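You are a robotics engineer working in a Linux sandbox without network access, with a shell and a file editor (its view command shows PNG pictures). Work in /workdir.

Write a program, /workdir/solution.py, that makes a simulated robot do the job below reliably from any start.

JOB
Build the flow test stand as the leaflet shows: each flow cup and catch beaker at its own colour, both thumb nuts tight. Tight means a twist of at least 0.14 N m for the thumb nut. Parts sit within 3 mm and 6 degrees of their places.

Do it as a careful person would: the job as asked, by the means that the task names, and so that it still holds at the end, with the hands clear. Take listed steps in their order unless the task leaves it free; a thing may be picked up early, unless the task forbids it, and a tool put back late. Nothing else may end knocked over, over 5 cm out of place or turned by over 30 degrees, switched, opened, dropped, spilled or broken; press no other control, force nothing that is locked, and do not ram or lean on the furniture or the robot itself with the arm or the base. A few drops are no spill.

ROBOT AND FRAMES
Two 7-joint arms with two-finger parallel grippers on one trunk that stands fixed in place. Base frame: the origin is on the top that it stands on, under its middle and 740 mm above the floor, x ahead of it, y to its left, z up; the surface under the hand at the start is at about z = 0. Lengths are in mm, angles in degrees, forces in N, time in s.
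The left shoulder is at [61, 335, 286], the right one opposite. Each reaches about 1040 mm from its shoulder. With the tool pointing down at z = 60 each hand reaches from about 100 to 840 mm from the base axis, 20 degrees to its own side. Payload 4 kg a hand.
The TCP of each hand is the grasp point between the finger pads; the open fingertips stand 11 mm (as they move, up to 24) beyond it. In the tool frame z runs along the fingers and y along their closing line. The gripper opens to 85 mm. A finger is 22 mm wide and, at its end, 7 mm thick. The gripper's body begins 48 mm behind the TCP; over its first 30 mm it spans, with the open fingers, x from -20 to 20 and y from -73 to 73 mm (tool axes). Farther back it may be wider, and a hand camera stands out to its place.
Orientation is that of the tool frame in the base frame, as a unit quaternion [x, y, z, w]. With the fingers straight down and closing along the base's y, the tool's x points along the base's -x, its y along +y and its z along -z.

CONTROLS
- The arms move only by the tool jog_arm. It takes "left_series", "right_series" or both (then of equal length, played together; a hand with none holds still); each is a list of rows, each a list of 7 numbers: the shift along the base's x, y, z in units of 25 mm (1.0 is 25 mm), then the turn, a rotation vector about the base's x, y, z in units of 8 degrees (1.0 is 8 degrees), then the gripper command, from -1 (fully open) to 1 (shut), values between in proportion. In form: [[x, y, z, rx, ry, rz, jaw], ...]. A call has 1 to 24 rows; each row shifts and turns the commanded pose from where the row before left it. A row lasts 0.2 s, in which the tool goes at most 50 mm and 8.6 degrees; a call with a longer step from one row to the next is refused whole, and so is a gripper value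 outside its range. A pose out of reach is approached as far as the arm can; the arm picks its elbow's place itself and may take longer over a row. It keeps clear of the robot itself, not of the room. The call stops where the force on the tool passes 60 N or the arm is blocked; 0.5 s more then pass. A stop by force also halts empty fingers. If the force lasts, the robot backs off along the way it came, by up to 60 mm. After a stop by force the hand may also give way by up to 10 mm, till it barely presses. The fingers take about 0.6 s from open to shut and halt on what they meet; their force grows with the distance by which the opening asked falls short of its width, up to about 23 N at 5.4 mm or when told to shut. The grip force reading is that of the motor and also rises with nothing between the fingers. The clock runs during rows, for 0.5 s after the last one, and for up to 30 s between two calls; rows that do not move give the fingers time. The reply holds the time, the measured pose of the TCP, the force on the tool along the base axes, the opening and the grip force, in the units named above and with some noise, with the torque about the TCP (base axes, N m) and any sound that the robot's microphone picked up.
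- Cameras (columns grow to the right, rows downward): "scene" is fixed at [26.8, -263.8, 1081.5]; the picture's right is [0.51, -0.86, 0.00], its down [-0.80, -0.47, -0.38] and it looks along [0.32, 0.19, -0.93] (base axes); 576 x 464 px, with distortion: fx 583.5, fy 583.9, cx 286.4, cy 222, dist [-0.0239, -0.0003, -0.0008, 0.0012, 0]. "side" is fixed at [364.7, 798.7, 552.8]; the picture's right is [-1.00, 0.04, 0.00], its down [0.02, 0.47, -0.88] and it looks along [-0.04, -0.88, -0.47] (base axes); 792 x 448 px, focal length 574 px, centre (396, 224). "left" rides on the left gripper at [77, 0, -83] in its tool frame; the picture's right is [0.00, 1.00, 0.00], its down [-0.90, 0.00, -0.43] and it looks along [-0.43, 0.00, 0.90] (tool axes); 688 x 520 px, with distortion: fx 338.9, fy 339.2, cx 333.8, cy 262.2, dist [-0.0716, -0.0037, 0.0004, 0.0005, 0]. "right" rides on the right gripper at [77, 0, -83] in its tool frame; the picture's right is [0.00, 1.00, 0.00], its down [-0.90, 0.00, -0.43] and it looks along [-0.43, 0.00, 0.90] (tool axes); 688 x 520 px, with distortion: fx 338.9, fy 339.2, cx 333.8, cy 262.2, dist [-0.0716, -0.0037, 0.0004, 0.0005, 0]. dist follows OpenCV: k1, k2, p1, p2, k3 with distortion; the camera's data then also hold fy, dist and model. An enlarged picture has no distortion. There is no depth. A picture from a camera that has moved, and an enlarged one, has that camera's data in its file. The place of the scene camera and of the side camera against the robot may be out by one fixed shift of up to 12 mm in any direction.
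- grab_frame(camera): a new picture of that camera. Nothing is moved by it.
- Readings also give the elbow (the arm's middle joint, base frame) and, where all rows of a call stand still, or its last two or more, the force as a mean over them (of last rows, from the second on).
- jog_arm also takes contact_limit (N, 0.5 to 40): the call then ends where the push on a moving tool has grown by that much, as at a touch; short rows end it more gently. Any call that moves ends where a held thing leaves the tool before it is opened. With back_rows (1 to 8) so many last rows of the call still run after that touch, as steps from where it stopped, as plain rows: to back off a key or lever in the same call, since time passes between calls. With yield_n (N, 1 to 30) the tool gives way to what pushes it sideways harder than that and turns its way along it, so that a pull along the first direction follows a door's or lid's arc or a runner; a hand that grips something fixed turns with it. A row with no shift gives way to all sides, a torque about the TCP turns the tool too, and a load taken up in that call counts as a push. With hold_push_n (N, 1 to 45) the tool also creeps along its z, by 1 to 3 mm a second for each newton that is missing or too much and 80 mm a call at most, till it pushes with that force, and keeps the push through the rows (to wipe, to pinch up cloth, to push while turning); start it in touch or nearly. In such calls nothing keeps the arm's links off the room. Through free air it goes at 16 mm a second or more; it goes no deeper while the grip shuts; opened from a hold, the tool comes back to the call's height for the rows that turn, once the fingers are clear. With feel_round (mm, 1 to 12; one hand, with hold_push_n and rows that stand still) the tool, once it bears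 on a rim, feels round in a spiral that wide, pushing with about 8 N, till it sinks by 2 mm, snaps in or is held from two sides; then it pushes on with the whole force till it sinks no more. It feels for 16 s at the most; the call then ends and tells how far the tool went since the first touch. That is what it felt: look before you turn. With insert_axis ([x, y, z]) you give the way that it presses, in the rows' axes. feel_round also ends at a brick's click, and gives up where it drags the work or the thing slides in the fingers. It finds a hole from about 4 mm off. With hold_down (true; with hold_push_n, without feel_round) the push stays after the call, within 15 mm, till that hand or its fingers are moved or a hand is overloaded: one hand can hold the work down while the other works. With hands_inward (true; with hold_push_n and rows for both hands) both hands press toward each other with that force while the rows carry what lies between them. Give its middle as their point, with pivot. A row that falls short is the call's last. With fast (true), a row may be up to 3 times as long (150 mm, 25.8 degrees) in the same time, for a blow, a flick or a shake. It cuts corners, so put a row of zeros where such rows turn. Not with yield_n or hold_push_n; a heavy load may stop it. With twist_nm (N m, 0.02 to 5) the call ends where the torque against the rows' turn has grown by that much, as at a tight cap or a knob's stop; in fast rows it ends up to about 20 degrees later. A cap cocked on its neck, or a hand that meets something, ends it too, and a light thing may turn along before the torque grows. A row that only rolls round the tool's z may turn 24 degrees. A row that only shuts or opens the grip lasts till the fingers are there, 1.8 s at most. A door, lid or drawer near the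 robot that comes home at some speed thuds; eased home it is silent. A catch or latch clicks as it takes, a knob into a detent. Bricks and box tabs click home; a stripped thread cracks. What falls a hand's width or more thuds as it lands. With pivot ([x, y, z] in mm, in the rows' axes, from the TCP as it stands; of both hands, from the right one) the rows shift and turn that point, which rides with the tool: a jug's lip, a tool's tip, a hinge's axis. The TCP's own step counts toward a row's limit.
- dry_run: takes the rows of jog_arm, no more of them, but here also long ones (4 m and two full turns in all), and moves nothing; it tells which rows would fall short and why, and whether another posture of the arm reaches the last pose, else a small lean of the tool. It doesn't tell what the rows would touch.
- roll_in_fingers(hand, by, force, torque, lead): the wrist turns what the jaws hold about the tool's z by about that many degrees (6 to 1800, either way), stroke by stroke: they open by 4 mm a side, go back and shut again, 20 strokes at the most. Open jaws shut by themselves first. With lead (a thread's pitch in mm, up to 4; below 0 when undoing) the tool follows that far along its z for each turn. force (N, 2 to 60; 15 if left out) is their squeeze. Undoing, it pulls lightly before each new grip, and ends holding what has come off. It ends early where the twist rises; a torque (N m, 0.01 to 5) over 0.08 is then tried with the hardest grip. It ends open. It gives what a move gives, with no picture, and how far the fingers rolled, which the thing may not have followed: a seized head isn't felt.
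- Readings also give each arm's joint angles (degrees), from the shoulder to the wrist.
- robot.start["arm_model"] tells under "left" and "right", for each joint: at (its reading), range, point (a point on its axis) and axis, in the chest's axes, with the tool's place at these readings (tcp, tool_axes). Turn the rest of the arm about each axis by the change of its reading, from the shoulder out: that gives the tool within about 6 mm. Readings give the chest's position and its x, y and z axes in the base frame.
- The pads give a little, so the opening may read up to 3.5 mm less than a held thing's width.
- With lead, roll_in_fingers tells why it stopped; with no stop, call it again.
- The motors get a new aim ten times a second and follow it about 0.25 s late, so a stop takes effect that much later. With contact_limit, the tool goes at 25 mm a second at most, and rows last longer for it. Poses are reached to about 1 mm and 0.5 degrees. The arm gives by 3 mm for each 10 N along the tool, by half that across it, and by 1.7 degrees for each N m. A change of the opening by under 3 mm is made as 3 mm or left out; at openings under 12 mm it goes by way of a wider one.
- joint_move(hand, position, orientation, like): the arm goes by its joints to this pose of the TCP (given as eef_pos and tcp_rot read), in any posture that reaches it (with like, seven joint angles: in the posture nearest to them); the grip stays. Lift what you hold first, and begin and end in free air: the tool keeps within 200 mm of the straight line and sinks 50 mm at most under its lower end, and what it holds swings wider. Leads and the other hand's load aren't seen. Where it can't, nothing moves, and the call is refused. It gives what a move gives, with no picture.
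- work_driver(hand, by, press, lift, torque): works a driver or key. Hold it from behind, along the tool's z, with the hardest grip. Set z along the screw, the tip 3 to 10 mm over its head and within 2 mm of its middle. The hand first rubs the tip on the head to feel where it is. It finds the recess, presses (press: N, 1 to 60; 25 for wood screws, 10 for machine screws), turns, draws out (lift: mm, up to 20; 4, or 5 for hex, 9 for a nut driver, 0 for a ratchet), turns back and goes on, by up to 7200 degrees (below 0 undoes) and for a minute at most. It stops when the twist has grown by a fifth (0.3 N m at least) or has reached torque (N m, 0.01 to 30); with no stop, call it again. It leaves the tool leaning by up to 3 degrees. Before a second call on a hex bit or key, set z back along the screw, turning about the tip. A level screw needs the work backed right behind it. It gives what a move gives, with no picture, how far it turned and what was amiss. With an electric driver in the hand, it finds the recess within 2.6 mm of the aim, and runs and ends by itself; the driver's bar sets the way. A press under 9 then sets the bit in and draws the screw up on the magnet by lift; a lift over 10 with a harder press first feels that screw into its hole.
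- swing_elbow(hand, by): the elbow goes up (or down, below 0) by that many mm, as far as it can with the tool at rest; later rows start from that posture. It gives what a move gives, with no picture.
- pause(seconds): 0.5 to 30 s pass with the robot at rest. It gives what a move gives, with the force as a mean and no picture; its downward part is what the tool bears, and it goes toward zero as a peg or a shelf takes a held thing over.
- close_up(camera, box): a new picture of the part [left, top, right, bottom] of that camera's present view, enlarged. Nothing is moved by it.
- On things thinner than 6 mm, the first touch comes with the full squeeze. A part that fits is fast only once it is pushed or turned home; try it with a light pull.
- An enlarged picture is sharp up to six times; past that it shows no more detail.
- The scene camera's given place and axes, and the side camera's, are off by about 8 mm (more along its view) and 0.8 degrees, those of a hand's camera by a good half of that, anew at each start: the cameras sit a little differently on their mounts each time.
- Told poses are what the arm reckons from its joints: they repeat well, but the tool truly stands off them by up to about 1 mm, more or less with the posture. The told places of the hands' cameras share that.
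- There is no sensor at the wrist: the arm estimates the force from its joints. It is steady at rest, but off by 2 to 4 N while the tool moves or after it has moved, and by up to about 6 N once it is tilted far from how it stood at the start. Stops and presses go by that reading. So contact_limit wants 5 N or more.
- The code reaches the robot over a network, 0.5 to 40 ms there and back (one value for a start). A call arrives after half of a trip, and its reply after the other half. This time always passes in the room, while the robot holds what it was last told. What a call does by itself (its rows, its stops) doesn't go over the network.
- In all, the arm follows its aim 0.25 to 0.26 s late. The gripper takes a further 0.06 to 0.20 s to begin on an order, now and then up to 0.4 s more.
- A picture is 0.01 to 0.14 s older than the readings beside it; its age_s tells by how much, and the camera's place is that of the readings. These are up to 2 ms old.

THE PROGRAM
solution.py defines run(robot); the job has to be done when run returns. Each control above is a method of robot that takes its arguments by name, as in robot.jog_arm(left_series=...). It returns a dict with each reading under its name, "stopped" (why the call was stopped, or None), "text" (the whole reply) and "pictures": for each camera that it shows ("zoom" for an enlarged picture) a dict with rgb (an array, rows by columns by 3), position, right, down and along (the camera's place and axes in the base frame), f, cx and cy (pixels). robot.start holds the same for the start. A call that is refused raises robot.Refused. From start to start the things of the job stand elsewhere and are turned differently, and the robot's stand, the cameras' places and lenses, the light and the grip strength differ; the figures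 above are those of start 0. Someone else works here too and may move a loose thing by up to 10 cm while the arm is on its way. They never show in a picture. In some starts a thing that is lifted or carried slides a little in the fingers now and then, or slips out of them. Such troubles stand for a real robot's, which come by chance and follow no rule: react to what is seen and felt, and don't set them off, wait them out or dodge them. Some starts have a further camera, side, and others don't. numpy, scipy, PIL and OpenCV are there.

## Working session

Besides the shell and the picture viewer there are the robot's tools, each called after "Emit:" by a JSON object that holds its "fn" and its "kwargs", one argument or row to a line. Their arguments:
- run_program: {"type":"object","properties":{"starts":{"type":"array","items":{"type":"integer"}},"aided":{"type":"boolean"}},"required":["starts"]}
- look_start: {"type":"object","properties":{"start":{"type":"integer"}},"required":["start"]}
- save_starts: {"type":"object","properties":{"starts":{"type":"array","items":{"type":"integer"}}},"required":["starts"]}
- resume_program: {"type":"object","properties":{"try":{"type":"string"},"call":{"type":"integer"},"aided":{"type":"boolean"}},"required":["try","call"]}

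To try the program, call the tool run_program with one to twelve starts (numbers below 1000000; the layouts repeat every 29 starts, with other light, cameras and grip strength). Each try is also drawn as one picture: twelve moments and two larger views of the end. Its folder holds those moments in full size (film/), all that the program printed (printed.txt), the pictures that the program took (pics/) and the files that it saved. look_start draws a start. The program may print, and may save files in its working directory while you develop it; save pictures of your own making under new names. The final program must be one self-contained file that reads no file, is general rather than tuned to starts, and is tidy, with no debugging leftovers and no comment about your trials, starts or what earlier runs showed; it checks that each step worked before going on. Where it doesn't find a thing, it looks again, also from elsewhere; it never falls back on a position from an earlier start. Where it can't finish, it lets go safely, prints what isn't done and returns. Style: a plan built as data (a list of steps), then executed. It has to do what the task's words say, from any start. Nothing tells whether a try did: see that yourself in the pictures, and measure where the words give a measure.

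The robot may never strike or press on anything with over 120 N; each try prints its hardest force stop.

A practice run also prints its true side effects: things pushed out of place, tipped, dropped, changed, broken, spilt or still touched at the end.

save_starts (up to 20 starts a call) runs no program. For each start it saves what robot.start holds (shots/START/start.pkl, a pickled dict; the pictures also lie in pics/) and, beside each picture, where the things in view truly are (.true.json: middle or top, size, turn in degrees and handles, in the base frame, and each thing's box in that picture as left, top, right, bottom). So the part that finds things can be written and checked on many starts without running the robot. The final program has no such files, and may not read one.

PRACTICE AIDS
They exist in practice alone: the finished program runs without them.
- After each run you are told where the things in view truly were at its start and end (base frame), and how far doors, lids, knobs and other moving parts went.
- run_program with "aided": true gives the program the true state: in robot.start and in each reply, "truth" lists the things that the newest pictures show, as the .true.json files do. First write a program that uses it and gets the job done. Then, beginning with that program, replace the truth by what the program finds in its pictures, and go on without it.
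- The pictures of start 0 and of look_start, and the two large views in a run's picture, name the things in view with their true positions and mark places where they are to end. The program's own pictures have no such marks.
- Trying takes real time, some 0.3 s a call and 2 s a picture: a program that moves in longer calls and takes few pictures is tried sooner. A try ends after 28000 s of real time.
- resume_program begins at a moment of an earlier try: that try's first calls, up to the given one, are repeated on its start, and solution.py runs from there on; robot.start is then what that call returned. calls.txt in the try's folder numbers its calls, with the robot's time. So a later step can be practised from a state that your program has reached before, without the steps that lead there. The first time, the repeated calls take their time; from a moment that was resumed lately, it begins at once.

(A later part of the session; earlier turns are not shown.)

```bash
cd /workdir && cat src/i_*.py
```

```text
# ---------------------------------------------------------------------------------------------
# Finding out where things are
# ---------------------------------------------------------------------------------------------

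FIRM, SLID = (0.15, 0.6, 0.1, 0.2, 0.1, 0.2), (4, 0.6, 4, 0.3, 6, 0.3)
PADS = 12 * Z


class Surveyor(Planner):
    """Keeps track of the stand and the parts by looking at them."""

    def survey(self):
        """Finds the stand, how the hands' cameras sit, and the parts."""
        pictures = self.robot.start["pictures"]
        for _ in range(3):
            matches = [match_stand(View(pictures[camera])) for camera in ("left", "right", "scene")]
            score, stand = max(matches, key=lambda match: match[0] + 0.25 * (match is not matches[2] and match[0] > 0.55))
            if score > 0.35:
                break
            pictures = {camera: self.robot.grab_frame(camera=camera)["pictures"][camera] for camera in ("left", "right", "scene")}
        else:
            raise Setback("the base of the stand is not to be seen")
        self.fixed = furniture(stand)
        self.haze = Thing(Shape(Box((-400, 400), (-600, 600), (0, 130))), stand)
        turned = {hand: self.calibration_views(hand) for hand in self.hands}
        views = self.look_over(self.table_spots(), 270, 100, 12)
        stands = [calibrate(hand, self.stand, turned[hand], [view for view in views if view.hand is hand])[0]
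                  for hand in self.hands]
        self.fixed = furniture(displaced(stands[0], motion_between(*stands) / 2))
        self.find_on_table(views + sum(turned.values(), []))
        self.haze = None

    def calibration_views(self, hand):
        """Calibrates a hand's camera on the base, and returns the views that it took for that."""
        for place in ((-15, 0, 175), (-15, 40, 190), (-15, -40, 190), (-50, 0, 210)):
            tool = self.stand @ shift(place) @ turn(Z, [180]) @ DOWN
            (posture,), (discomfort,) = self.postures(hand, tool, self.obstacles(hand))
            if np.isfinite(discomfort):
                views = [self.look_from(hand, np.append(posture[:6], roll)) for roll in (-120, 0, 120)]
                stand, support = calibrate(hand, self.stand, views)
                if support > 0.45:
                    self.fixed = furniture(stand)
                    return views
        raise Setback(f"the {hand.side} camera does not show the base clearly")

    def table_spots(self, middle=(0, 0), reach=1000):
        spots = grid(spread(-320, 320, 40), spread(-560, 560, 40), [20.0])
        spots = apply(self.stand, spots[(abs(spots[:, :2] - middle[:2]) < reach).all(1)])
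        return spots[clearance([POLE, *(hand.arm.column for hand in self.hands)], spots) > 5]

    def look_over(self, spots, height, pitch, count, earlier=()):
        return [self.look_from(*vantage) for vantage in self.vantage_points(spots, height, pitch, count, earlier)]

    def missing(self):
        return [part for part in self.parts if part.pose is None]

    def known(self, but=()):
        return [thing for thing in self.scenery(but) if thing in self.parts]

    def find_in(self, views, middle=(0, 0), reach=1000):
        """Looks for the missing parts in a square of the table. The big ones go first, as they hide others."""
        area = np.clip([np.subtract(middle[:2], reach), np.add(middle[:2], reach)], (-380, -596), (380, 596))
        for kinds in ([BRIDGE], [PLATE], None):
            missing = [part for part in self.missing() if (part.kind in kinds if kinds else part.kind not in (BRIDGE, PLATE))]
            known = [thing for thing in self.scenery([self.haze]) if thing not in self.fixed.values()]
            if missing:
                find_parts(missing, views, self.stand, self.fixed, known, area)

    def find_on_table(self, views):
        self.find_in(views)
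        for height in (230, 190):
            if self.missing():
                views += self.look_over(self.table_spots(), height, 80, 5, views)
                self.find_in(views)

    def search(self, part, seats):
        """Looks for a part around where it was last seen, then on the stand, then all over the table."""
        if part.last_seen is not None:
            middle, views = apply(inverse(self.stand), part.last_seen[None])[0], []
            for reach, height in ((130, 200), (220, 240)):
                if part.pose is None:
                    views += self.look_over(self.table_spots(middle, reach), height, 70, 4, views)
                    self.find_in(views, middle, reach + 40)
        if part.pose is None:
            self.search_stand(part, seats)
        if part.pose is None:
            self.find_on_table(self.look_over(self.table_spots(), 270, 100, 12))
        part.last_seen = None

    def search_stand(self, part, seats):
        """Looks for a part that has dropped into one of the seats, or onto the base or the bridge."""
        kind, known, things = part.kind, self.known(), self.scenery()
        views = self.look_over(self.table_spots((0, 0), 170), 260, 70, 6)
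        floors = [apply(self.stand, SLAB.top(5))]
        floors += [apply(twin(BRIDGE, bridge.pose, self.stand), bridge.shape.bounds.top(5) - sunk * Z)
                   for bridge in known if bridge.kind is BRIDGE for sunk in (0, 8)]
        best = 0.55
        for pose in chain(seats, *(islice(scan(kind, spots, views, known), 6) for spots in floors)):
            nearby = best_views(views, pose[:3, 3], 5, known)
            if len(nearby) > 1:
                result = best_look_alike(kind, sight(kind, pose, nearby, things), nearby, things)
                taken = any(overlap(Thing(kind.shape, result.pose), other) > 3 for other in known if other.kind is kind)
                if result.support > best and not taken:
                    best, part.pose, part.views = result.support, settled(kind, result.pose, things), nearby

    def confirm(self, part, view):
        """Corrects the pose of a part that lies loose from a close view, and from earlier ones unless it has moved."""
        kind, things = part.kind, self.scenery([part])

        def fitted(pose, views):
            pose = best_look_alike(kind, sight(kind, pose, views, things), views, things).pose
            return fit(Thing(kind.shape, settled(kind, pose, things)), [view], things, (3, 3, 0.1, 0.2, 0.2, 0.5), (2, 1.3, 0.8))

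        part.views = [view, *part.views[:4]]
        result = fitted(part.pose, part.views)
        if result.edges < 20:
            return
        if result.support < 0.7:
            spots = apply(inverse(self.stand), part.position[None]) + grid(spread(-20, 20, 4), spread(-20, 20, 4), [0])
            spots[:, 2] = ground(spots)
            others = scan(kind, apply(self.stand, spots), [view], self.known([part]))
            alone = max((fitted(pose, [view]) for pose in [part.pose, *islice(others, 3)]), key=merit)
            if merit(alone) > merit(result) + 0.1:
                result, part.views = alone, [view]
        if result.support < 0.45:
            part.forget()
            raise Setback(f"the {kind.name} is not where it was")
        part.pose = twin(kind, settled(kind, result.pose, things), part.pose)

    def is_gone(self, part, view):
        """Whether the view shows the place of a part well, and the part is not there."""
        result = fit(part, [view], self.scenery(), (2, 2, 0.3, 3, 3, 3), (3, 2, 1.3))
        return result.edges > 60 and result.support < 0.3

    def measure_hold(self, hand, views):
        """Finds how the load sits in the fingers. It counts as having slid only if that explains the views better."""
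        part, tool = hand.load, views[0].told @ inverse(hand.told_camera)

        def fitted(hold, doubt):
            return fit(Thing(part.shape, tool @ hold), views, [hand.fingers(), *self.scenery()], doubt,
                       (3, 2, 1.3, 0.8, 0.6, 0.5), tool[:3, :3])

        def worth(result):
            return result.support - 0.02 * norm((inverse(tool) @ result.pose - hand.hold)[:3, 3])

        def best_slide(slides):
            starts = [shift((x, 0, z) + PADS) @ turn(Y, angle) @ shift(-PADS) @ hand.hold for x, z, angle in slides]
            return max((fitted(start, SLID) for start in starts), key=worth)

        firm = fitted(hand.hold, FIRM)
        if firm.edges < 20:
            return
        slid = best_slide(product([0], [0], (0, -4, 4)))
        if max(firm.support, slid.support) < 0.65:
            slid = max(slid, best_slide(product((-7, 0, 7), (-4, 4, 12), (-15, -5, 5, 15))), key=worth)
        result = slid if slid.support > firm.support + (0.05 if len(views) == 1 else -0.02) else firm
        if result.support < 0.3:
            raise Setback(f"the {part.kind.name} cannot be made out in the fingers")
        hand.hold = inverse(tool) @ result.pose
        part.pose = hand.pose @ hand.hold

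    def find_base(self, view):
        """Fits the base to a view. How that has it off its place is the error of the arm that took the view."""
        others = [thing for hand in self.hands for thing in (hand.load, hand.fingers()) if thing]
        doubt = np.array([0.3, 0.3, 0.2, 0.005, 0.005, 0.05])
        result = fit(self.fixed["base"], [view], self.scenery() + others, doubt, (3, 2, 1.3, 0.8, 0.6))
        return result if result.support > 0.45 and result.edges > 60 else Fit(self.stand, 0, 0, np.diag(doubt ** -2))

    def look_together(self, hands):
        """A view from each hand, all moved so that they agree with the first on the base.

        Also returns how far the base is off its place there, and for each view how well it tells that.
        """
        views = [self.look(hand) for hand in hands]
        bases = [self.find_base(view) for view in views]
        for view, base in zip(views, bases):
            view.move(bases[0].pose @ inverse(base.pose))
        return views, bases[0].pose @ inverse(self.stand), [base.information for base in bases]

    def against_base(self, part, views, certainties):
        """Where a held part is against the base. Each view has its say as far as it shows both."""
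        things = [*self.scenery(), *(hand.fingers() for hand in self.hands)]
        fits = [fit(part, [view], things, (0.5, 0.5, 0.2, 0.3, 0.3, 0.3), (2, 1.3, 0.8, 0.6, 0.5)) for view in views]
        weights = [np.linalg.inv(np.linalg.inv(result.information) + np.linalg.inv(certainty))
                   for result, certainty in zip(fits, certainties)]
        pulls = [weight @ motion_between(part.pose, result.pose) for weight, result in zip(weights, fits)]
        return displaced(part.pose, np.linalg.solve(sum(weights), sum(pulls)))

    def refit(self, part, views, drift):
        """Finds where a built-in part stands within the play of its seat."""
        others = [Thing(thing.shape, drift @ thing.pose) for thing in self.scenery([part])]
        others += [hand.load for hand in self.hands if hand.load]
        doubt = (1, 1, 0.05, 0.005, 0.005, 0.3 if part.kind.is_long else 0.005)
        result = fit(Thing(part.shape, drift @ part.pose), views, others, doubt, (2, 1.3, 0.8, 0.6))
        if result.support > 0.5 and result.edges > 15:
            part.pose = inverse(drift) @ result.pose
        elif result.support < 0.3 and result.edges > 60:
            raise Mishap(f"the {part.kind.name} is not to be seen in its place")


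# ---------------------------------------------------------------------------------------------
# The work
# ---------------------------------------------------------------------------------------------

ATTEMPTS = 12
AIMS = [(0, 0), (0, 0), (0, -1), (0, 1), (1, 0), (-1, 0)]
WATCHED = (PLATE, BRIDGE, TIMER)
TOUCH = 9.0
TWIST, PITCH = 0.3, 1.0
MOST_LEAN = 2.5


class Builder(Surveyor):
    """Carries out the steps of a plan."""

    def __init__(self, robot, plan):
        super().__init__(robot)
        self.plan, self.done = plan, set()
        self.parts = [Part(step.kind, step.colour) for step in plan if step.action is Builder.put]
        self.built = {}

    def left_to_do(self):
        return [step for step in self.plan if step not in self.done]

    def loose(self):
        return [part for part in self.parts if part not in self.built.values()]

    def undo(self, place):
        """Counts the part at a place as loose again."""
        self.done -= {step for step in self.plan if step.place == place}
        del self.built[place]

    def work(self):
        """Does the first step that is left, again and again, until none is left or one keeps failing."""
        setbacks = Counter()
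        while self.left_to_do() and max(setbacks.values(), default=0) < ATTEMPTS:
            step = self.left_to_do()[0]
            setbacks[step] += not self.perform(step)

    def host(self, step):
        """The built-in part that carries the step's part, if it is not the base."""
        hosts = [place for place, part in self.built.items() if part.kind is step.host]
        return min(hosts, key=lambda place: norm(np.subtract(place, step.place)), default=None)

    def home(self, step):
        """Where the step's part belongs, given how the part that carries it stands."""
        host = self.host(step)
        if host is None:
            return self.stand @ shift(step.place)
        return twin(step.host, self.built[host].pose, self.stand) @ shift(np.subtract(step.place, host))

    def seat(self, step):
        """Where the step's part is let go."""
        return shift(step.kind.short * Z) @ self.home(step)

    def perform(self, step):
        """Tries a step. Tells whether it worked."""
        try:
            step.action(self, step)
        except Setback as setback:
            print(f"{step.text}: {setback}")
            self.make_safe()
            if isinstance(setback, Mishap):
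                with suppress(Setback):
                    self.inspect(step)
            return False
        self.done.add(step)
        return True

    def put(self, step):
        """Fetches a part, by way of a free spot if it lies awkwardly, and lowers it into its seat."""
        for _ in range(5):
            part, carry, direct = self.choose(step)
            if not carry:
                self.drag(part)
                continue
            try:
                if self.reach_for(part, carry):
                    if direct:
                        return self.insert(carry.hand, step, carry.place)
                    self.lay_down(carry.hand, carry.place)
            except Setback:
                self.failures += [(carry.hand, carry.pick.tool), (carry.hand, carry.place.tool)]
                raise
        raise Setback("the part could not be brought within reach")

    def choose(self, step):
        """The loose part to use, the way to carry it if there is one, and whether that leads straight to the seat."""
        suitable = [part for part in self.loose() if (part.kind, part.colour) == (step.kind, step.colour)]
        for part in self.loose():
            if part.pose is None and (part.last_seen is not None or all(other.pose is None for other in suitable)):
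< truncated lines 294-345 >
...rn False
        tool = part.pose @ inverse(planned) @ pick.tool
        change, entry = motion_between(pick.tool, tool), -grip.standoff * tool[:3, 2]
        cramped = np.isinf(self.tightness(tool[None], pick.opening, along([entry]), self.scenery([part]), 1.0)[0])
        if cramped or norm(change[:3]) > 10 or norm(change[3:]) > 12:
            return False
        self.home_in(hand, shift(entry * (1 - 20 / grip.standoff)) @ tool)
        if not self.jog(hand, tool, step=5, contact_limit=7) and norm((tool - hand.pose)[:3, 3]) > 2.5:
            part.forget()
            raise Mishap("the fingers met something on their way in")
        reached = hand.pose
        self.grip(hand, 0)
        if not grip.width - min(5, grip.width / 2) < hand.width < grip.width + 2.5:
            self.grip(hand, pick.opening)
            part.forget()
            raise Setback(f"the fingers did not close on the {part.kind.name}")
        hand.load, part.views = part, ()
        hand.hold = shift(apply(inverse(reached), tool[None, :3, 3])[0] * [1, 0, 1]) @ inverse(tool) @ part.pose
        start, hand.origin = hand.pose, pick._replace(tool=hand.pose, posture=hand.arm.follow(hand.posture, shift(pick.way[-1]) @ tool, 8))
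        for offset in pick.way:
            if not self.jog(hand, shift(offset) @ start, step=5, contact_limit=20):
                raise Mishap(f"the {part.kind.name} is caught on something")
        return True

    def tool_for(self, hand, seat):
        """The tool's pose that has the load in a seat."""
        return twin(hand.load.kind, seat, hand.load.pose) @ inverse(hand.hold)

    def lower(self, hand, seat):
        """Lowers the load until it bears. Returns how far above the seat that is."""
        self.jog(hand, shift((seat[2, 3] - hand.load.position[2] - 2) * Z) @ hand.pose, step=2, contact_limit=TOUCH)
        return hand.load.position[2] - seat[2, 3]

    def press(self, hand, slide=np.zeros(3), **options):
        """Pushes down lightly, while sliding sideways by so much."""
        rows = np.diff(spread(0, 1, 4 / (norm(slide) + 8)))[:, None] * np.append(slide, [0, 0, 0])
        self.rows(hand, [*rows, np.zeros(6), np.zeros(6)], hold_push_n=TOUCH, insert_axis=[0, 0, -1], **options)

    def let_go(self, hand, rise):
        """Opens the fingers a little, takes them straight up and opens them wide."""
        hand.load = None
        self.grip(hand, hand.width + 2 + SLACK)
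        self.jog(hand, shift(rise * Z) @ hand.pose, step=10)
        hand.opening = min(hand.opening + 30, FULL_OPENING)
        self.rows(hand, [np.zeros(6)] * 3)

    def lay_down(self, hand, place):
        """Sets the load down on a free spot."""
        part, seat = hand.load, place.tool @ hand.hold
        self.measure_hold(hand, [self.look_from(hand, place.posture, 0)])
        self.jog(hand, shift(10 * Z) @ self.tool_for(hand, seat))
        self.lower(hand, seat)
        self.let_go(hand, HEADROOM + 20)
        self.confirm(part, self.look(hand))

    def gauge(self, hands, step):
        """Looks at the first hand's load and at its seat. Returns the seat's pose in the reckoning of that arm."""
        part, (views, drift, certainties) = hands[0].load, self.look_together(hands)
        self.measure_hold(hands[0], views)
        if step.host:
            self.refit(self.built[self.host(step)], views, drift)
        if len(views) > 1:
            drift = part.pose @ inverse(self.against_base(part, views, certainties)) @ drift
        return drift @ self.seat(step)

    def line_up(self, hands, step, seat, aside):
        """Takes the load to just above its seat, looking again until it needs next to no correction."""
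        hand, lift = hands[0], shift((*aside, step.kind.entry + HOVER))
        self.home_in(hand, lift @ self.tool_for(hand, seat))
        for _ in range(3):
            seat = self.gauge(hands, step)
            off = misfit(hand.load, lift @ seat)
            self.home_in(hand, lift @ self.tool_for(hand, seat))
            if off < 3:
                break
        return seat

    def insert(self, hand, step, place):
        """Lowers the load into its seat and checks it there.

        The other hand watches from the side where the first cannot see the part well, or it has not gone in at once.
        """
        part, hands = hand.load, [hand]
        self.travel(hand, place.posture)
        seat = self.gauge(hands, step)
        for attempt, aside in enumerate(AIMS):
            if len(hands) == 1 and (part.kind in WATCHED or attempt):
                self.jog(hand, shift((step.kind.entry + HOVER + 5) * Z) @ self.tool_for(hand, seat))
                spots = apply(seat, part.shape.bounds.corners)
                if self.side_view(self.other(hand), np.vstack([spots, spots + step.kind.entry * Z]), hand.pose[:3, 1]):
                    hands.append(self.other(hand))
                    seat = self.gauge(hands, step)
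            seat = self.line_up(hands, step, seat, aside)
            hover = hand.pose
            if self.lower(hand, seat) > 2:
                self.press(hand, **({} if part.kind.is_long else {"feel_round": min(2 + attempt, 4)}))
            seat = self.gauge(hands, step)
            if misfit(part, seat) < part.kind.leeway:
                break
            self.jog(hand, shift((hover[2, 3] + 5 - hand.pose[2, 3]) * Z) @ hand.pose, step=5)
        else:
            raise Mishap("the part does not go in")
        self.let_go(hand, part.kind.entry + HEADROOM)
        self.check(step, part, hands)

    def locate(self, part, views, drift, doubt=(2, 2, 2, 3, 3, 3)):
        """Fits a part that is taken to sit in its place. The pose found is in the reckoning of the views."""
        others = [Thing(thing.shape, drift @ thing.pose) for thing in self.scenery([part])]
        return fit(Thing(part.shape, drift @ part.pose), views, others, doubt, (3, 2, 1.3, 0.8, 0.6))

    def sits_at(self, part, views, drift):
        """Whether the views show the part at the pose that it is taken to have; None if they do not show that place."""
        result, pose = self.locate(part, views, drift), drift @ part.pose
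        close = norm((result.pose - pose)[:3, 3]) < 3 and unlikeness(part.kind, result.pose, pose) < part.kind.play
        return bool(result.support > 0.45 and close) if result.edges > 20 else None

    def check(self, step, part, hands):
        """Counts a part as built in if the cameras show it in its seat, if need be at a second look from the side."""
        part.pose = twin(part.kind, self.seat(step) if part.kind is NUT else self.home(step), part.pose)
        views, drift, _ = self.look_together(hands)
        if not self.sits_at(part, views, drift):
            self.travel(self.other(hands[0]), PARKED)
            self.side_view(hands[0], apply(part.pose, part.shape.bounds.corners), self.stand[:3, 0])
            part.views, (views, drift, _) = views, self.look_together(hands[:1])
            if not self.sits_at(part, views, drift):
                self.confirm(part, views[0])
                raise Mishap("the part does not sit in its place")
        self.built[step.place] = part

    def hover_over(self, part, depth, closing=None):
        """Takes a hand over a built-in part, to grip its top so deep; if a direction is given, to close along it."""
        band = part.kind.bands[0]
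        grip = shift((band.high - depth + fingertip(band.width)) * Z) @ DOWN
        stations, entries = self.places(part.kind, part.pose[None], grip, band.width + 10, self.scenery([part]))
        stations = [station for station in stations if closing is None or abs(station.tool[:3, 1] @ closing) > 0.95]
        options = [(hand, self.best_station(hand, stations, entries, self.obstacles(hand, [part]), hand.posture))
                   for hand in self.hands]
        if not any(station for _, station in options):
            raise Setback(f"there is no room over the {part.kind.name}")
        hand, station = min((pair for pair in options if pair[1]), key=lambda pair: pair[1].cost + 2 * pair[0].is_at(PARKED))
        self.travel(hand, station.posture)
        self.grip(hand, station.opening)
        self.rows(hand, [np.zeros(6)] * 2)
        return hand, station

    def straighten(self, step):
        """Looks at a plunger from two sides. Where it leans, a pinch on its knob stands it upright."""
        plunger, upright = self.built[step.place], 0
        for closing in [*self.stand[:3, :2].T] * 3:
            hand, station = self.hover_over(plunger, 15, closing)
            views, drift, _ = self.look_together([hand])
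            if not self.sits_at(plunger, views, drift):
                raise Mishap("the plunger is not in its cup")
            lean = 90 - angle_between(self.locate(plunger, views, drift).pose[:3, 2], hand.pose[:3, 1] * [1, 1, 0])
            upright += 1 if abs(lean) < MOST_LEAN else -upright
            if upright == 2:
                return
            if not upright:
                self.home_in(hand, shift(20 * Z) @ drift @ station.tool)
                self.jog(hand, drift @ station.tool, step=5, contact_limit=7)
                self.grip(hand, 0)
                self.let_go(hand, HEADROOM)
        if abs(lean) > 2 * MOST_LEAN:
            raise Setback("the plunger does not stay upright")

    def tighten(self, step):
        """Runs a nut down its stud until the twist is there, and tries it once more. The turns tell how far down it is."""
        nut, bottom = self.built[step.place], self.home(step)[2, 3]
        hand, station = self.hover_over(nut, 7.5)
        views, drift, _ = self.look_together([hand])
        found = self.locate(nut, views, drift, (1, 1, 0.2, 0.02, 0.02, 0.02))
        if found.support < 0.45:
            self.undo(step.place)
            nut.forget()
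            raise Setback("the nut is not on its stud")
        tool, tight = shift((found.pose - nut.pose)[:3, 3]) @ station.tool, 0
        self.home_in(hand, shift(15 * Z) @ tool)
        for _ in range(7):
            self.jog(hand, frame(hand.pose[:3, :3], tool[:3, 3]), step=5, contact_limit=7)
            reply = self.call("roll_in_fingers", hand=hand.side, by=1800, force=15, torque=TWIST, lead=PITCH)
            sunk = shift(-min(PITCH * reply["fingers rolled"] / 360, nut.position[2] - bottom) * Z)
            nut.pose, tool = sunk @ nut.pose, sunk @ tool
            tight = tight + 1 if "torque asked" in (reply["stopped"] or "") else 0
            self.grip(hand, station.opening)
            if tight == 2:
                break
        self.jog(hand, shift(HEADROOM * Z) @ hand.pose, step=10)
        if tight < 2 or nut.position[2] > bottom + 2.5:
            raise Setback("the nut does not come down tight")

    def inspect(self, step):
        """Looks at the built parts from several sides. One that is seen not to be in its place has to be put in again."""
        doubts = dict.fromkeys(self.built.values(), 0)
        for hand, heading in zip(self.hands * 2, (-35, 35, 10, -10)):
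            if doubts:
                spots = np.vstack([apply(part.pose, part.shape.bounds.corners) for part in doubts])
                self.travel(self.other(hand), PARKED)
                if self.side_view(hand, spots, (self.stand @ turn(Z, heading))[:3, 0]):
                    views, drift, _ = self.look_together([hand])
                    verdicts = {part: self.sits_at(part, views, drift) for part in doubts}
                    doubts = {part: doubts[part] + (sits is False) for part, sits in verdicts.items() if not sits}
        sound = [part for part in self.built.values() if doubts.get(part, 0) < 2]
        astray = {place: part for place, part in self.built.items()
                  if part not in sound and not any(rests_on(other, part) for other in sound)}
        for place in astray:
            self.undo(place)
        if astray:
            raise Setback("out of place: " + ", ".join(part.kind.name for part in astray.values()))

    def make_safe(self):
        """Takes the hands up into free air and sets down what they hold."""
        for hand in self.hands:
            with suppress(Setback):
                if hand.pose[2, 3] < 190:
                    self.jog(hand, shift(40 * Z) @ hand.pose, step=5, contact_limit=15)
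        for hand in self.hands:
            with suppress(Setback):
                if hand.load:
                    self.set_aside(hand)

    def set_aside(self, hand):
        """Sets the load down on a free spot or, failing that, where it came from or right below."""
        part = hand.load
        stations = (self.places(part.kind, stops, inverse(hand.hold), hand.width + 2, self.scenery())
                    for stops in self.stops(part, part.position))
        places = (self.best_station(hand, *options, self.obstacles(hand), hand.posture) for options in stations)
        for place in [*islice(filter(None, places), 2), hand.origin]:
            try:
                return self.lay_down(hand, place)
            except Setback:
                if not hand.load:
                    raise
        try:
            self.lower(hand, frame())
        finally:
            if hand.load:
                hand.lose()
                self.let_go(hand, HEADROOM)


Step = namedtuple("Step", "text action kind colour place host", defaults=[None] * 4)
SIDES = {"left": LEFT, "right": RIGHT}
PLAN = [
    Step("ruled plate into its slots", Builder.put, PLATE, "grey", (SLOT_X, -0.5, 58)),
    *(Step(f"{colour} beaker into its ring", Builder.put, BEAKER, colour, (0, y, 44)) for colour, y in STATIONS.items()),
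    *(Step(f"{side} leg into its socket", Builder.put, LEG, "grey", (0, y, 80)) for side, y in SIDES.items()),
    Step("bridge onto the studs", Builder.put, BRIDGE, "grey", (0, 0, 119)),
    *(Step(f"{side} thumb nut {text}", action, NUT, "brass", (0, y, 130.5), LEG)
      for side, y in SIDES.items() for text, action in (("onto its stud", Builder.put), ("tight", Builder.tighten))),
    *(Step(f"{colour} cup into the bridge", Builder.put, CUP, colour, (0, y, 121), BRIDGE) for colour, y in STATIONS.items()),
    *(Step(f"plunger {text} the {colour} cup", action, PLUNGER, "grey", (0, y, 146), CUP)
      for colour, y in STATIONS.items() for text, action in (("into", Builder.put), ("upright in", Builder.straighten))),
    Step("sand timer into the right front ring", Builder.put, TIMER, "red", (FRONT_RING_X, RIGHT, 60.5)),
    Step("level into the left front ring", Builder.put, LEVEL, "lime", (FRONT_RING_X, LEFT, 31)),
    Step("last look at the whole stand", Builder.inspect),
]


def run(robot):
    builder = Builder(robot, PLAN)
    try:
        builder.survey()
        builder.work()
        for hand in builder.hands:
            builder.travel(hand, PARKED)
    except Setback as setback:
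        print(setback)
    left = builder.left_to_do()
    print("Not done: " + "; ".join(step.text for step in left) if left else "The stand is built.")
```

```bash
cd /workdir && sed -n 288,350p src/i_build.py
```

```text
    def choose(self, step):
        """The loose part to use, the way to carry it if there is one, and whether that leads straight to the seat."""
        suitable = [part for part in self.loose() if (part.kind, part.colour) == (step.kind, step.colour)]
        for part in self.loose():
            if part.pose is None and (part.last_seen is not None or all(other.pose is None for other in suitable)):
                self.search(part, [self.seat(other) for other in self.left_to_do() if other.kind is part.kind])
        suitable = [part for part in suitable if part.pose is not None]
        if not suitable:
            raise Setback("the part is not to be found")
        seat = self.seat(step)
        for self.least_gap in (LEAST_GAP, 0.5):
            carries = [(self.plan_carry(part, seat[None]), part) for part in suitable]
            if any(carry for carry, _ in carries):
                carry, part = min((pair for pair in carries if pair[0]), key=lambda pair: pair[0].cost)
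                return part, carry, True
            for part in suitable:
                carry = self.plan_relay(part, seat)
                if carry:
                    return part, carry, False
            part, neighbours = suitable[0], self.neighbours(suitable[0], 90)
            if neighbours and self.hinders(neighbours, part, seat):
                for count, neighbour in enumerate(neighbours, 1):
                    carry = self.hinders(neighbours[:count], part, seat) and self.plan_removal(neighbour)
                    if carry:
                        return neighbour, carry, False
        return suitable[self.random.integers(len(suitable))], None, False

    def drag(self, part):
        """Draws a part that leaves no room for a grip into the open. It has to be looked for anew in any case."""
        hand, station = self.plan_drag(part) or (None, None)
        if not station:
            part.forget()
            self.failures.clear()
            raise Setback("no grip on the part has room")
        self.confirm(part, self.look_from(hand, station.posture, 0))
        if clearance([part], apply(station.tool, (fingertip(0) + 4) * Z[None]))[0] < 0:
            part.forget()
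            self.jog(hand, shift(10 * Z) @ station.tool)
            self.jog(hand, shift(-3 * Z) @ station.tool, step=2, contact_limit=TOUCH)
            self.press(hand, station.way[0])
            self.jog(hand, shift(2 * HEADROOM * Z) @ hand.pose, step=10)

    def neighbours(self, part, reach):
        """The other loose parts that are known to be within reach of a part, the nearest first."""
        skin = apply(part.pose, part.shape.skin(12))
        gaps = {other: clearance([other], skin, 0, reach).min() for other in self.loose() if other.pose is not None}
        return sorted((other for other, gap in gaps.items() if gap < reach and other is not part), key=gaps.get)

    def reach_for(self, part, carry):
        """Picks the part up. Tells False if a close look calls for a new plan first."""
        hand, grip, pick, planned = carry.hand, carry.grip, carry.pick, part.pose
        view = self.look_from(hand, pick.posture, pick.opening)
        self.confirm(part, view)
        for other in self.neighbours(part, 110):
            if self.is_gone(other, view):
                other.forget()
                return False
        tool = part.pose @ inverse(planned) @ pick.tool
        change, entry = motion_between(pick.tool, tool), -grip.standoff * tool[:3, 2]
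        cramped = np.isinf(self.tightness(tool[None], pick.opening, along([entry]), self.scenery([part]), 1.0)[0])
        if cramped or norm(change[:3]) > 10 or norm(change[3:]) > 12:
            return False
```

```bash
cd /workdir && cat src/g_motion.py
```

```text
# ---------------------------------------------------------------------------------------------
# Moving the arms
# ---------------------------------------------------------------------------------------------

DOWN = turn(Y, 180)
PARKED = np.array([0.0, -10, 0, 95, 0, 25, 0])
TRAVEL_GAP, LINK_GAP = 18.0, 12.0
OPEN_TABLE = Box((-220, 140), (-430, 430), (-1000, 2000))
HALF_STEP = np.array([0.55, 0.55, 0.9, 0.28, 0.28, 0.28])


class Setback(Exception):
    """Something did not go as planned; the step may be tried again."""


class Refusal(Setback):
    """The robot has turned a call down."""


class Mishap(Setback):
    """Something was dropped or bumped, so what is built may have been disturbed."""


class Hand:
    """One arm with its gripper: the last readings, what it holds and how its camera truly sits."""

    def __init__(self, start, side):
        self.side, self.arm = side, Arm(start, side)
        self.mount = frame()
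        self.opening = FULL_OPENING
        self.load, self.hold, self.origin = None, frame(), None
        self.read(start)
        self.told_camera = inverse(self.pose) @ View(start["pictures"][side]).told
        self.blank = View(start["pictures"][side], self)

    def read(self, reply):
        self.posture = np.array(reply[self.side + "_joint angles"], float)
        self.pose = frame(Rotation.from_quat(reply[self.side + "_tcp_rot"]).as_matrix(), reply[self.side + "_eef_pos"])
        self.width = float(np.clip(reply[self.side + "_grip_width"], 0, FULL_OPENING))
        if self.load:
            self.load.pose = self.pose @ self.hold

    def lose(self):
        """Notes that the load is no longer in the fingers, and returns it."""
        part, self.load = self.load, None
        part.forget()
        return part

    def is_at(self, posture):
        """Whether the tool and the elbow are where this posture has them."""
        (joints, wanted), _, (tool, goal) = self.arm.forward(np.array([self.posture, posture]))
        return norm(motion_between(tool, goal)) < 4 and norm(joints - wanted).max() < 60

    def spheres(self):
        """The gripper and its load as spheres in the tool frame."""
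        spheres = gripper_spheres(round(max(self.width, self.opening)))
        if self.load:
            spheres = np.vstack([spheres, np.insert(apply(self.hold, self.load.shape.skin(12)), 3, 0, 1)])
        return spheres

    def body(self, posture):
        """The arm in a posture, as an obstacle for the other arm."""
        centres, radii = self.arm.link_spheres(posture)
        head = apply(self.arm.forward(posture)[2], np.array([[0, 0, -25], [25, 0, -110], [20, 0, -185]]))
        return Thing(Shape(Balls(np.vstack([centres, head]), np.append(radii, [75, 90, 75]))), frame())

    def as_it_stands(self):
        """The arm and its load as obstacles."""
        return [self.body(self.posture), *([self.load] if self.load else [])]

    def fingers(self):
        return Thing(gripper(round(self.width)), self.pose)


class Arms:
    """Moves both arms through the room without touching what is known to be in it."""

    def __init__(self, robot):
        self.robot = robot
        self.hands = [Hand(robot.start, side) for side in ("right", "left")]
        self.fixed, self.parts = {}, []
        self.haze = None
        self.random = np.random.default_rng(0)

    @property
    def stand(self):
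        return self.fixed["base"].pose

    def other(self, hand):
        return self.hands[hand is self.hands[0]]

    def call(self, control, **arguments):
        try:
            reply = getattr(self.robot, control)(**arguments)
        except self.robot.Refused as refusal:
            raise Refusal(f"{control} was refused: {refusal}") from None
        for hand in self.hands:
            before = hand.width
            hand.read(reply)
            if hand.load and (hand.width < 0.5 * before or "left the tool" in (reply["stopped"] or "")):
                raise Mishap(f"the {hand.lose().kind.name} slipped out of the fingers")
        return reply

    def scenery(self, but=()):
        """The fixed things, the parts that stand about, and the haze in which parts not yet found may stand."""
        but = [*but, *(hand.load for hand in self.hands), None]
        things = [*self.fixed.values(), *self.parts, self.haze, POLE, *(hand.arm.column for hand in self.hands)]
        return [thing for thing in things if thing not in but and thing.pose is not None]

    def obstacles(self, hand, but=()):
        """All that a hand has to avoid once the other arm is parked."""
        return self.scenery(but) + [self.other(hand).body(PARKED), BEHIND_POLE]

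    def link_gaps(self, hand, postures, things):
        centres, radii = hand.arm.link_spheres(postures)
        return clearance([thing for thing in things if thing is not hand.arm.column], centres, radii).min(-1) - LINK_GAP

    def gaps(self, hand, postures, things):
        """The room around the arm, the gripper and its load in each posture."""
        spheres = hand.spheres()
        tool = clearance(things, apply(hand.arm.forward(postures)[2], spheres[:, :3]), spheres[:, 3], TRAVEL_GAP + 5)
        return np.minimum(tool.min(-1), self.link_gaps(hand, postures, things))

    def postures(self, hand, goals, things, near=None):
        """For each goal, the most comfortable posture that has room for the links, and its discomfort."""
        rough = hand.arm.rough_postures(goals)
        margin = hand.arm.margin(rough)
        discomfort = abs(rough[..., 2]) / 60 + abs(rough[..., 4]) / 180 + np.maximum(25 - margin, 0) / 15
        discomfort += np.maximum(abs(rough[..., 0]) - 90, 0) / 20 + (0 if near is None else norm(rough - near) / 200)
        usable = margin > JOINT_MARGIN + 2
        usable[usable] = self.link_gaps(hand, rough[usable], things) > 10
        discomfort = np.where(usable, discomfort, np.inf)
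        best = np.nan_to_num(rough[np.arange(len(goals)), discomfort.argmin(1)])
        postures = hand.arm.follow(best, goals, 4)
        return postures, np.where(hand.arm.margin(postures) > JOINT_MARGIN, discomfort.min(1), np.inf)

    def vias(self, arm, ends):
        """Postures that a way between two others might lead through: above the ends, near the tool's straight line, and any."""
        tools, shares = arm.forward(ends)[2], self.random.uniform(0, 1, (150, 1))
        between = ends[0] + shares * (ends[1] - ends[0])
        lifted = arm.follow(ends, shift(np.outer([40, 90, 160, 240], Z))[:, None] @ tools).reshape(-1, 7)
        line = tools[0, :3, 3] + shares * (tools[1] - tools[0])[:3, 3] + self.random.uniform((-70, -70, 0), (70, 70, 150), (150, 3))
        direct = arm.follow(between, frame(arm.forward(between)[2][:, :3, :3], line))
        scattered = between + self.random.normal([0, -12, 0, 0, 0, 0, 0], [20, 20, 20, 20, 20, 25, 30], (150, 7))
        vias = np.vstack([lifted, np.where(np.arange(150)[:, None] % 2, direct, scattered)])
        return vias[arm.margin(vias) > 3]

    def exposure(self, arm, postures):
        """How bad a place the tool is in for carrying something: high up, or away from the open part of the table."""
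        places = apply(inverse(self.stand), arm.forward(postures)[2][..., :3, 3])
        return (places[..., 2] / 150) ** 2 + np.maximum(OPEN_TABLE.distance(places), 0) / 20

    def route(self, hand, goal, detour):
        """Postures that lead to the goal by straight joint moves with room all the way; none if no way is found."""
        things, ends = self.scenery() + self.other(hand).as_it_stands(), np.array([hand.posture, goal])
        vias = self.vias(hand.arm, ends)
        nodes = np.vstack([ends, vias[self.gaps(hand, vias, things) > 8][:55]])
        wanted = np.minimum(self.gaps(hand, nodes, things) - 1.5, TRAVEL_GAP)
        moves = nodes - nodes[:, None]
        lengths = norm(moves * [1, 1, 0.6, 0.8, 0.4, 0.4, 0.15]) + 15
        risks = [self.exposure(hand.arm, nodes[:, None] + share * moves) if hand.load else 0 for share in (0.2, 0.5, 0.8)]
        costs, checked = lengths * (1 + np.mean(risks, 0)), set()
        costs[0, 1] *= not detour
        while True:
            distances, before = dijkstra(costs, indices=0, return_predecessors=True)
            if np.isinf(distances[1]):
                return []
            path = [1]
            while path[0]:
                path.insert(0, before[path[0]])
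            for a, b in zip(path, path[1:]):
                if (a, b) not in checked:
                    share = spread(0, 1, 1.3 / lengths[a, b])
                    tight = np.minimum(wanted[a] + share * lengths[a, b], wanted[b] + (1 - share) * lengths[a, b])
                    gaps = self.gaps(hand, nodes[a] + share[:, None] * moves[a, b], things)
                    if (gaps < np.minimum((tight + min(wanted[a], wanted[b])) / 2, TRAVEL_GAP)).any():
                        costs[a, b] = costs[b, a] = 0
                        break
                    checked.add((a, b))
            else:
                return nodes[path[1:]]

    def travel(self, hand, goal):
        """Takes the arm to a posture through free air, after parking the other."""
        if hand.is_at(goal):
            return
        if goal is not PARKED:
            self.travel(self.other(hand), PARKED)
        if not any(self.try_route(hand, goal, detour) for detour in (False, True) * 3):
            raise Setback(f"the {hand.side} arm has no free way")

    def try_route(self, hand, goal, detour=False):
        """Takes the arm to a posture if a way is found and the arm keeps to it."""
        route = self.route(hand, goal, detour)
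        return len(route) > 0 and all(self.swing(hand, hand.posture, posture) for posture in route)

    def swing(self, hand, start, end):
        """A straight joint move, in pieces so short that the tool cannot stray. Tells whether it ended as meant."""
        first, middle, last = hand.arm.forward(np.array([start, (start + end) / 2, end]))[2]
        if norm((middle - (first + last) / 2)[:3, 3]) > 45 or abs(end - start)[:6].max() > 75:
            return self.swing(hand, start, (start + end) / 2) and self.swing(hand, (start + end) / 2, end)
        with suppress(Refusal):
            reply = self.call("joint_move", hand=hand.side, position=last[:3, 3].tolist(),
                              orientation=Rotation.from_matrix(last[:3, :3]).as_quat().tolist(), like=end.tolist())
            if reply["stopped"] and not hand.is_at(end):
                raise Mishap(f"the {hand.side} arm stopped on its way: {reply['stopped']}")
        return hand.is_at(end)

    def rows(self, hand, rows, **options):
        """Plays rows of motions (mm and degrees) with the fingers at the hand's opening."""
        jaw = float(np.clip(1 - 2 * hand.opening / FULL_OPENING, -1, 1))
        series = [(np.asarray(row) / [25, 25, 25, 8, 8, 8]).tolist() + [jaw] for row in rows]
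        for first in range(0, len(series), 24):
            reply = self.call("jog_arm", **{hand.side + "_series": series[first:first + 24]}, **options)
            if reply["stopped"]:
                break
        return reply

    def jog(self, hand, goal, step=20.0, rest=0, **options):
        """Moves the tool straight to a pose. Tells whether it got there without being stopped."""
        motion = motion_between(hand.pose, goal)
        count = int(max(norm(motion[:3]) / step, norm(motion[3:]) / min(step / 2, 7))) + 1
        postures = np.array([hand.posture, hand.arm.follow(hand.posture, goal, 8)])
        now, then = hand.arm.margin(postures)
        if then < min(now - 3, 1):
            raise Setback(f"the {hand.side} arm is at the end of its reach")
        now, then = self.link_gaps(hand, postures, self.scenery())
        if then < min(now - 1, -LINK_GAP / 2):
            raise Setback(f"the {hand.side} arm would come too close to something")
        return not self.rows(hand, [motion / count] * count + [np.zeros(6)] * rest, **options)["stopped"]

    def home_in(self, hand, goal):
        """Takes the tool to a pose close by, as nearly as the arm's smallest steps allow."""
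        self.jog(hand, goal, rest=2)
        for _ in range(3):
            left = motion_between(hand.pose, goal)
            if (abs(left) > HALF_STEP).any():
                self.rows(hand, [np.clip(left, -5, 5) * (abs(left) > HALF_STEP), np.zeros(6), np.zeros(6)])

    def grip(self, hand, opening):
        hand.opening = float(np.clip(opening, 0, FULL_OPENING))
        self.rows(hand, [np.zeros(6)])

    def look(self, hand):
        return View(self.robot.grab_frame(camera=hand.side)["pictures"][hand.side], hand)

    def look_from(self, hand, posture, opening=FULL_OPENING):
        self.travel(hand, posture)
        hand.opening = opening
        self.rows(hand, [np.zeros(6)] * (2 if hand.load or abs(opening - hand.width) < 3 else 5))
        return self.look(hand)

    def sees(self, cameras, spots, more=()):
        """For each camera pose and spot, whether the camera shows it past the fingers and the big things."""
        blank = self.hands[0].blank
        pixels = blank.lens(apply(inverse(cameras), spots))
        free = (~blank.covered_by([blank.fingers], 5)).astype(np.uint8)
        seen = blank.shows(pixels, 30) & (blank.sample(free, pixels) > 0)
        eyes, spots = np.broadcast_arrays(cameras[:, None, :3, 3], spots)
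        big = [self.fixed["leaflet"], self.fixed["sill"], POLE, *(hand.arm.column for hand in self.hands), *more]
        seen[seen] = in_sight(eyes[seen], spots[seen], big, 5, 12.0)
        return seen

    def sides_seen(self, cameras, spots):
        """For each camera pose and spot, from which of six sides the camera sees it: five around it, or above."""
        sight = cameras[:, None, :3, 3] - spots
        steep = angle_between(sight, Z)
        sector = np.where(steep < 12, 5, np.arctan2(sight[..., 1], sight[..., 0]) * 2.5 / np.pi % 5).astype(int)
        return (self.sees(cameras, spots) & (steep < 50))[..., None] & (sector[..., None] == np.arange(6))

    def side_view(self, hand, spots, across):
        """Takes the hand to where its camera sees the spots along a level direction, as nearly as it can.

        The other arm stays where it is. Tells whether there was such a place.
        """
        other, middle = self.other(hand), spots.mean(0)
        heading, steep, distance, roll = grid(range(0, 360, 20), (35, 48, 60), (200, 260, 320), range(0, 360, 45)).T
        cameras = (shift(middle) @ turn(Z, heading) @ turn(Y, steep) @ shift(np.outer(distance, Z))
                   @ turn(X, 180) @ turn(Z, roll) @ turn(X, -12))
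        tools, things, spheres = cameras @ inverse(hand.told_camera), self.scenery() + other.as_it_stands() + [BEHIND_POLE], hand.spheres()
        postures, costs = self.postures(hand, tools, things)
        usable = np.isfinite(costs)
        usable[usable] = clearance(things, apply(tools[usable], spheres[:, :3]), spheres[:, 3]).min(1, initial=30) > 25
        if not usable.any():
            return False
        marks = apply(self.stand, grid((SQUARE_X, 0), list(STATIONS.values()), [BASE_TOP]))
        held = [other.fingers(), *([other.load] if other.load else [])]
        seen = 0.7 * self.sees(cameras[usable], spots, held[:1]).mean(1) + 0.3 * self.sees(cameras[usable], marks, held).mean(1)
        squareness = abs(cameras[usable, :3, 2] @ across)
        costs = costs[usable] / 2 + 12 * (1 - seen) + 6 * (1 - squareness) + distance[usable] / 60
        for index in np.argsort(costs)[:5]:
            if seen[index] > 0.5 and self.try_route(hand, postures[usable][index]):
                self.rows(hand, [np.zeros(6)] * 2)
                return True
        return False

    def vantage_points(self, spots, height, pitch, most, earlier=()):
        """Hands and postures from which, together with earlier views, each spot is seen from several sides."""
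        low, high = spots.min(0) - pitch, spots.max(0) + pitch
        places = grid(middles(low[0], high[0], pitch), middles(low[1], high[1], pitch), [height])
        tools = (shift(places)[:, None] @ turn(Z, np.arange(0, 360, 45)) @ DOWN).reshape(-1, 4, 4)
        options, cameras, costs = [], [], []
        for hand in self.hands:
            things, spheres = self.obstacles(hand), hand.spheres()
            postures, discomfort = self.postures(hand, tools, things)
            usable = np.isfinite(discomfort)
            usable[usable] = clearance(things, apply(tools[usable], spheres[:, :3]), spheres[:, 3]).min(1) > 25
            options += [(hand, posture) for posture in postures[usable]]
            cameras += list(tools[usable] @ hand.told_camera)
            costs += list(discomfort[usable] + norm(tools[usable, :3, 3] - hand.arm.shoulder) / 300 + 2 * hand.is_at(PARKED))
        if not options:
            return []
        sides = self.sides_seen(np.array(cameras + [view.pose for view in earlier]), spots)
        chosen, sides, covered = [], sides[:len(options)], sides[len(options):].any(0)
        for _ in range(most):
            worth = np.array([1, 1, 0.7, 0.15, 0.03, 0.01, 0])[covered.sum(1)]
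            gains = (sides & ~covered).any(2) @ worth / (1 + 0.05 * np.array(costs))
            if gains.max() > 0:
                chosen.append(options[gains.argmax()])
                covered |= sides[gains.argmax()]
        return sorted(chosen, key=lambda option: (option[0].is_at(PARKED), option[0].side, option[1][6]))
```

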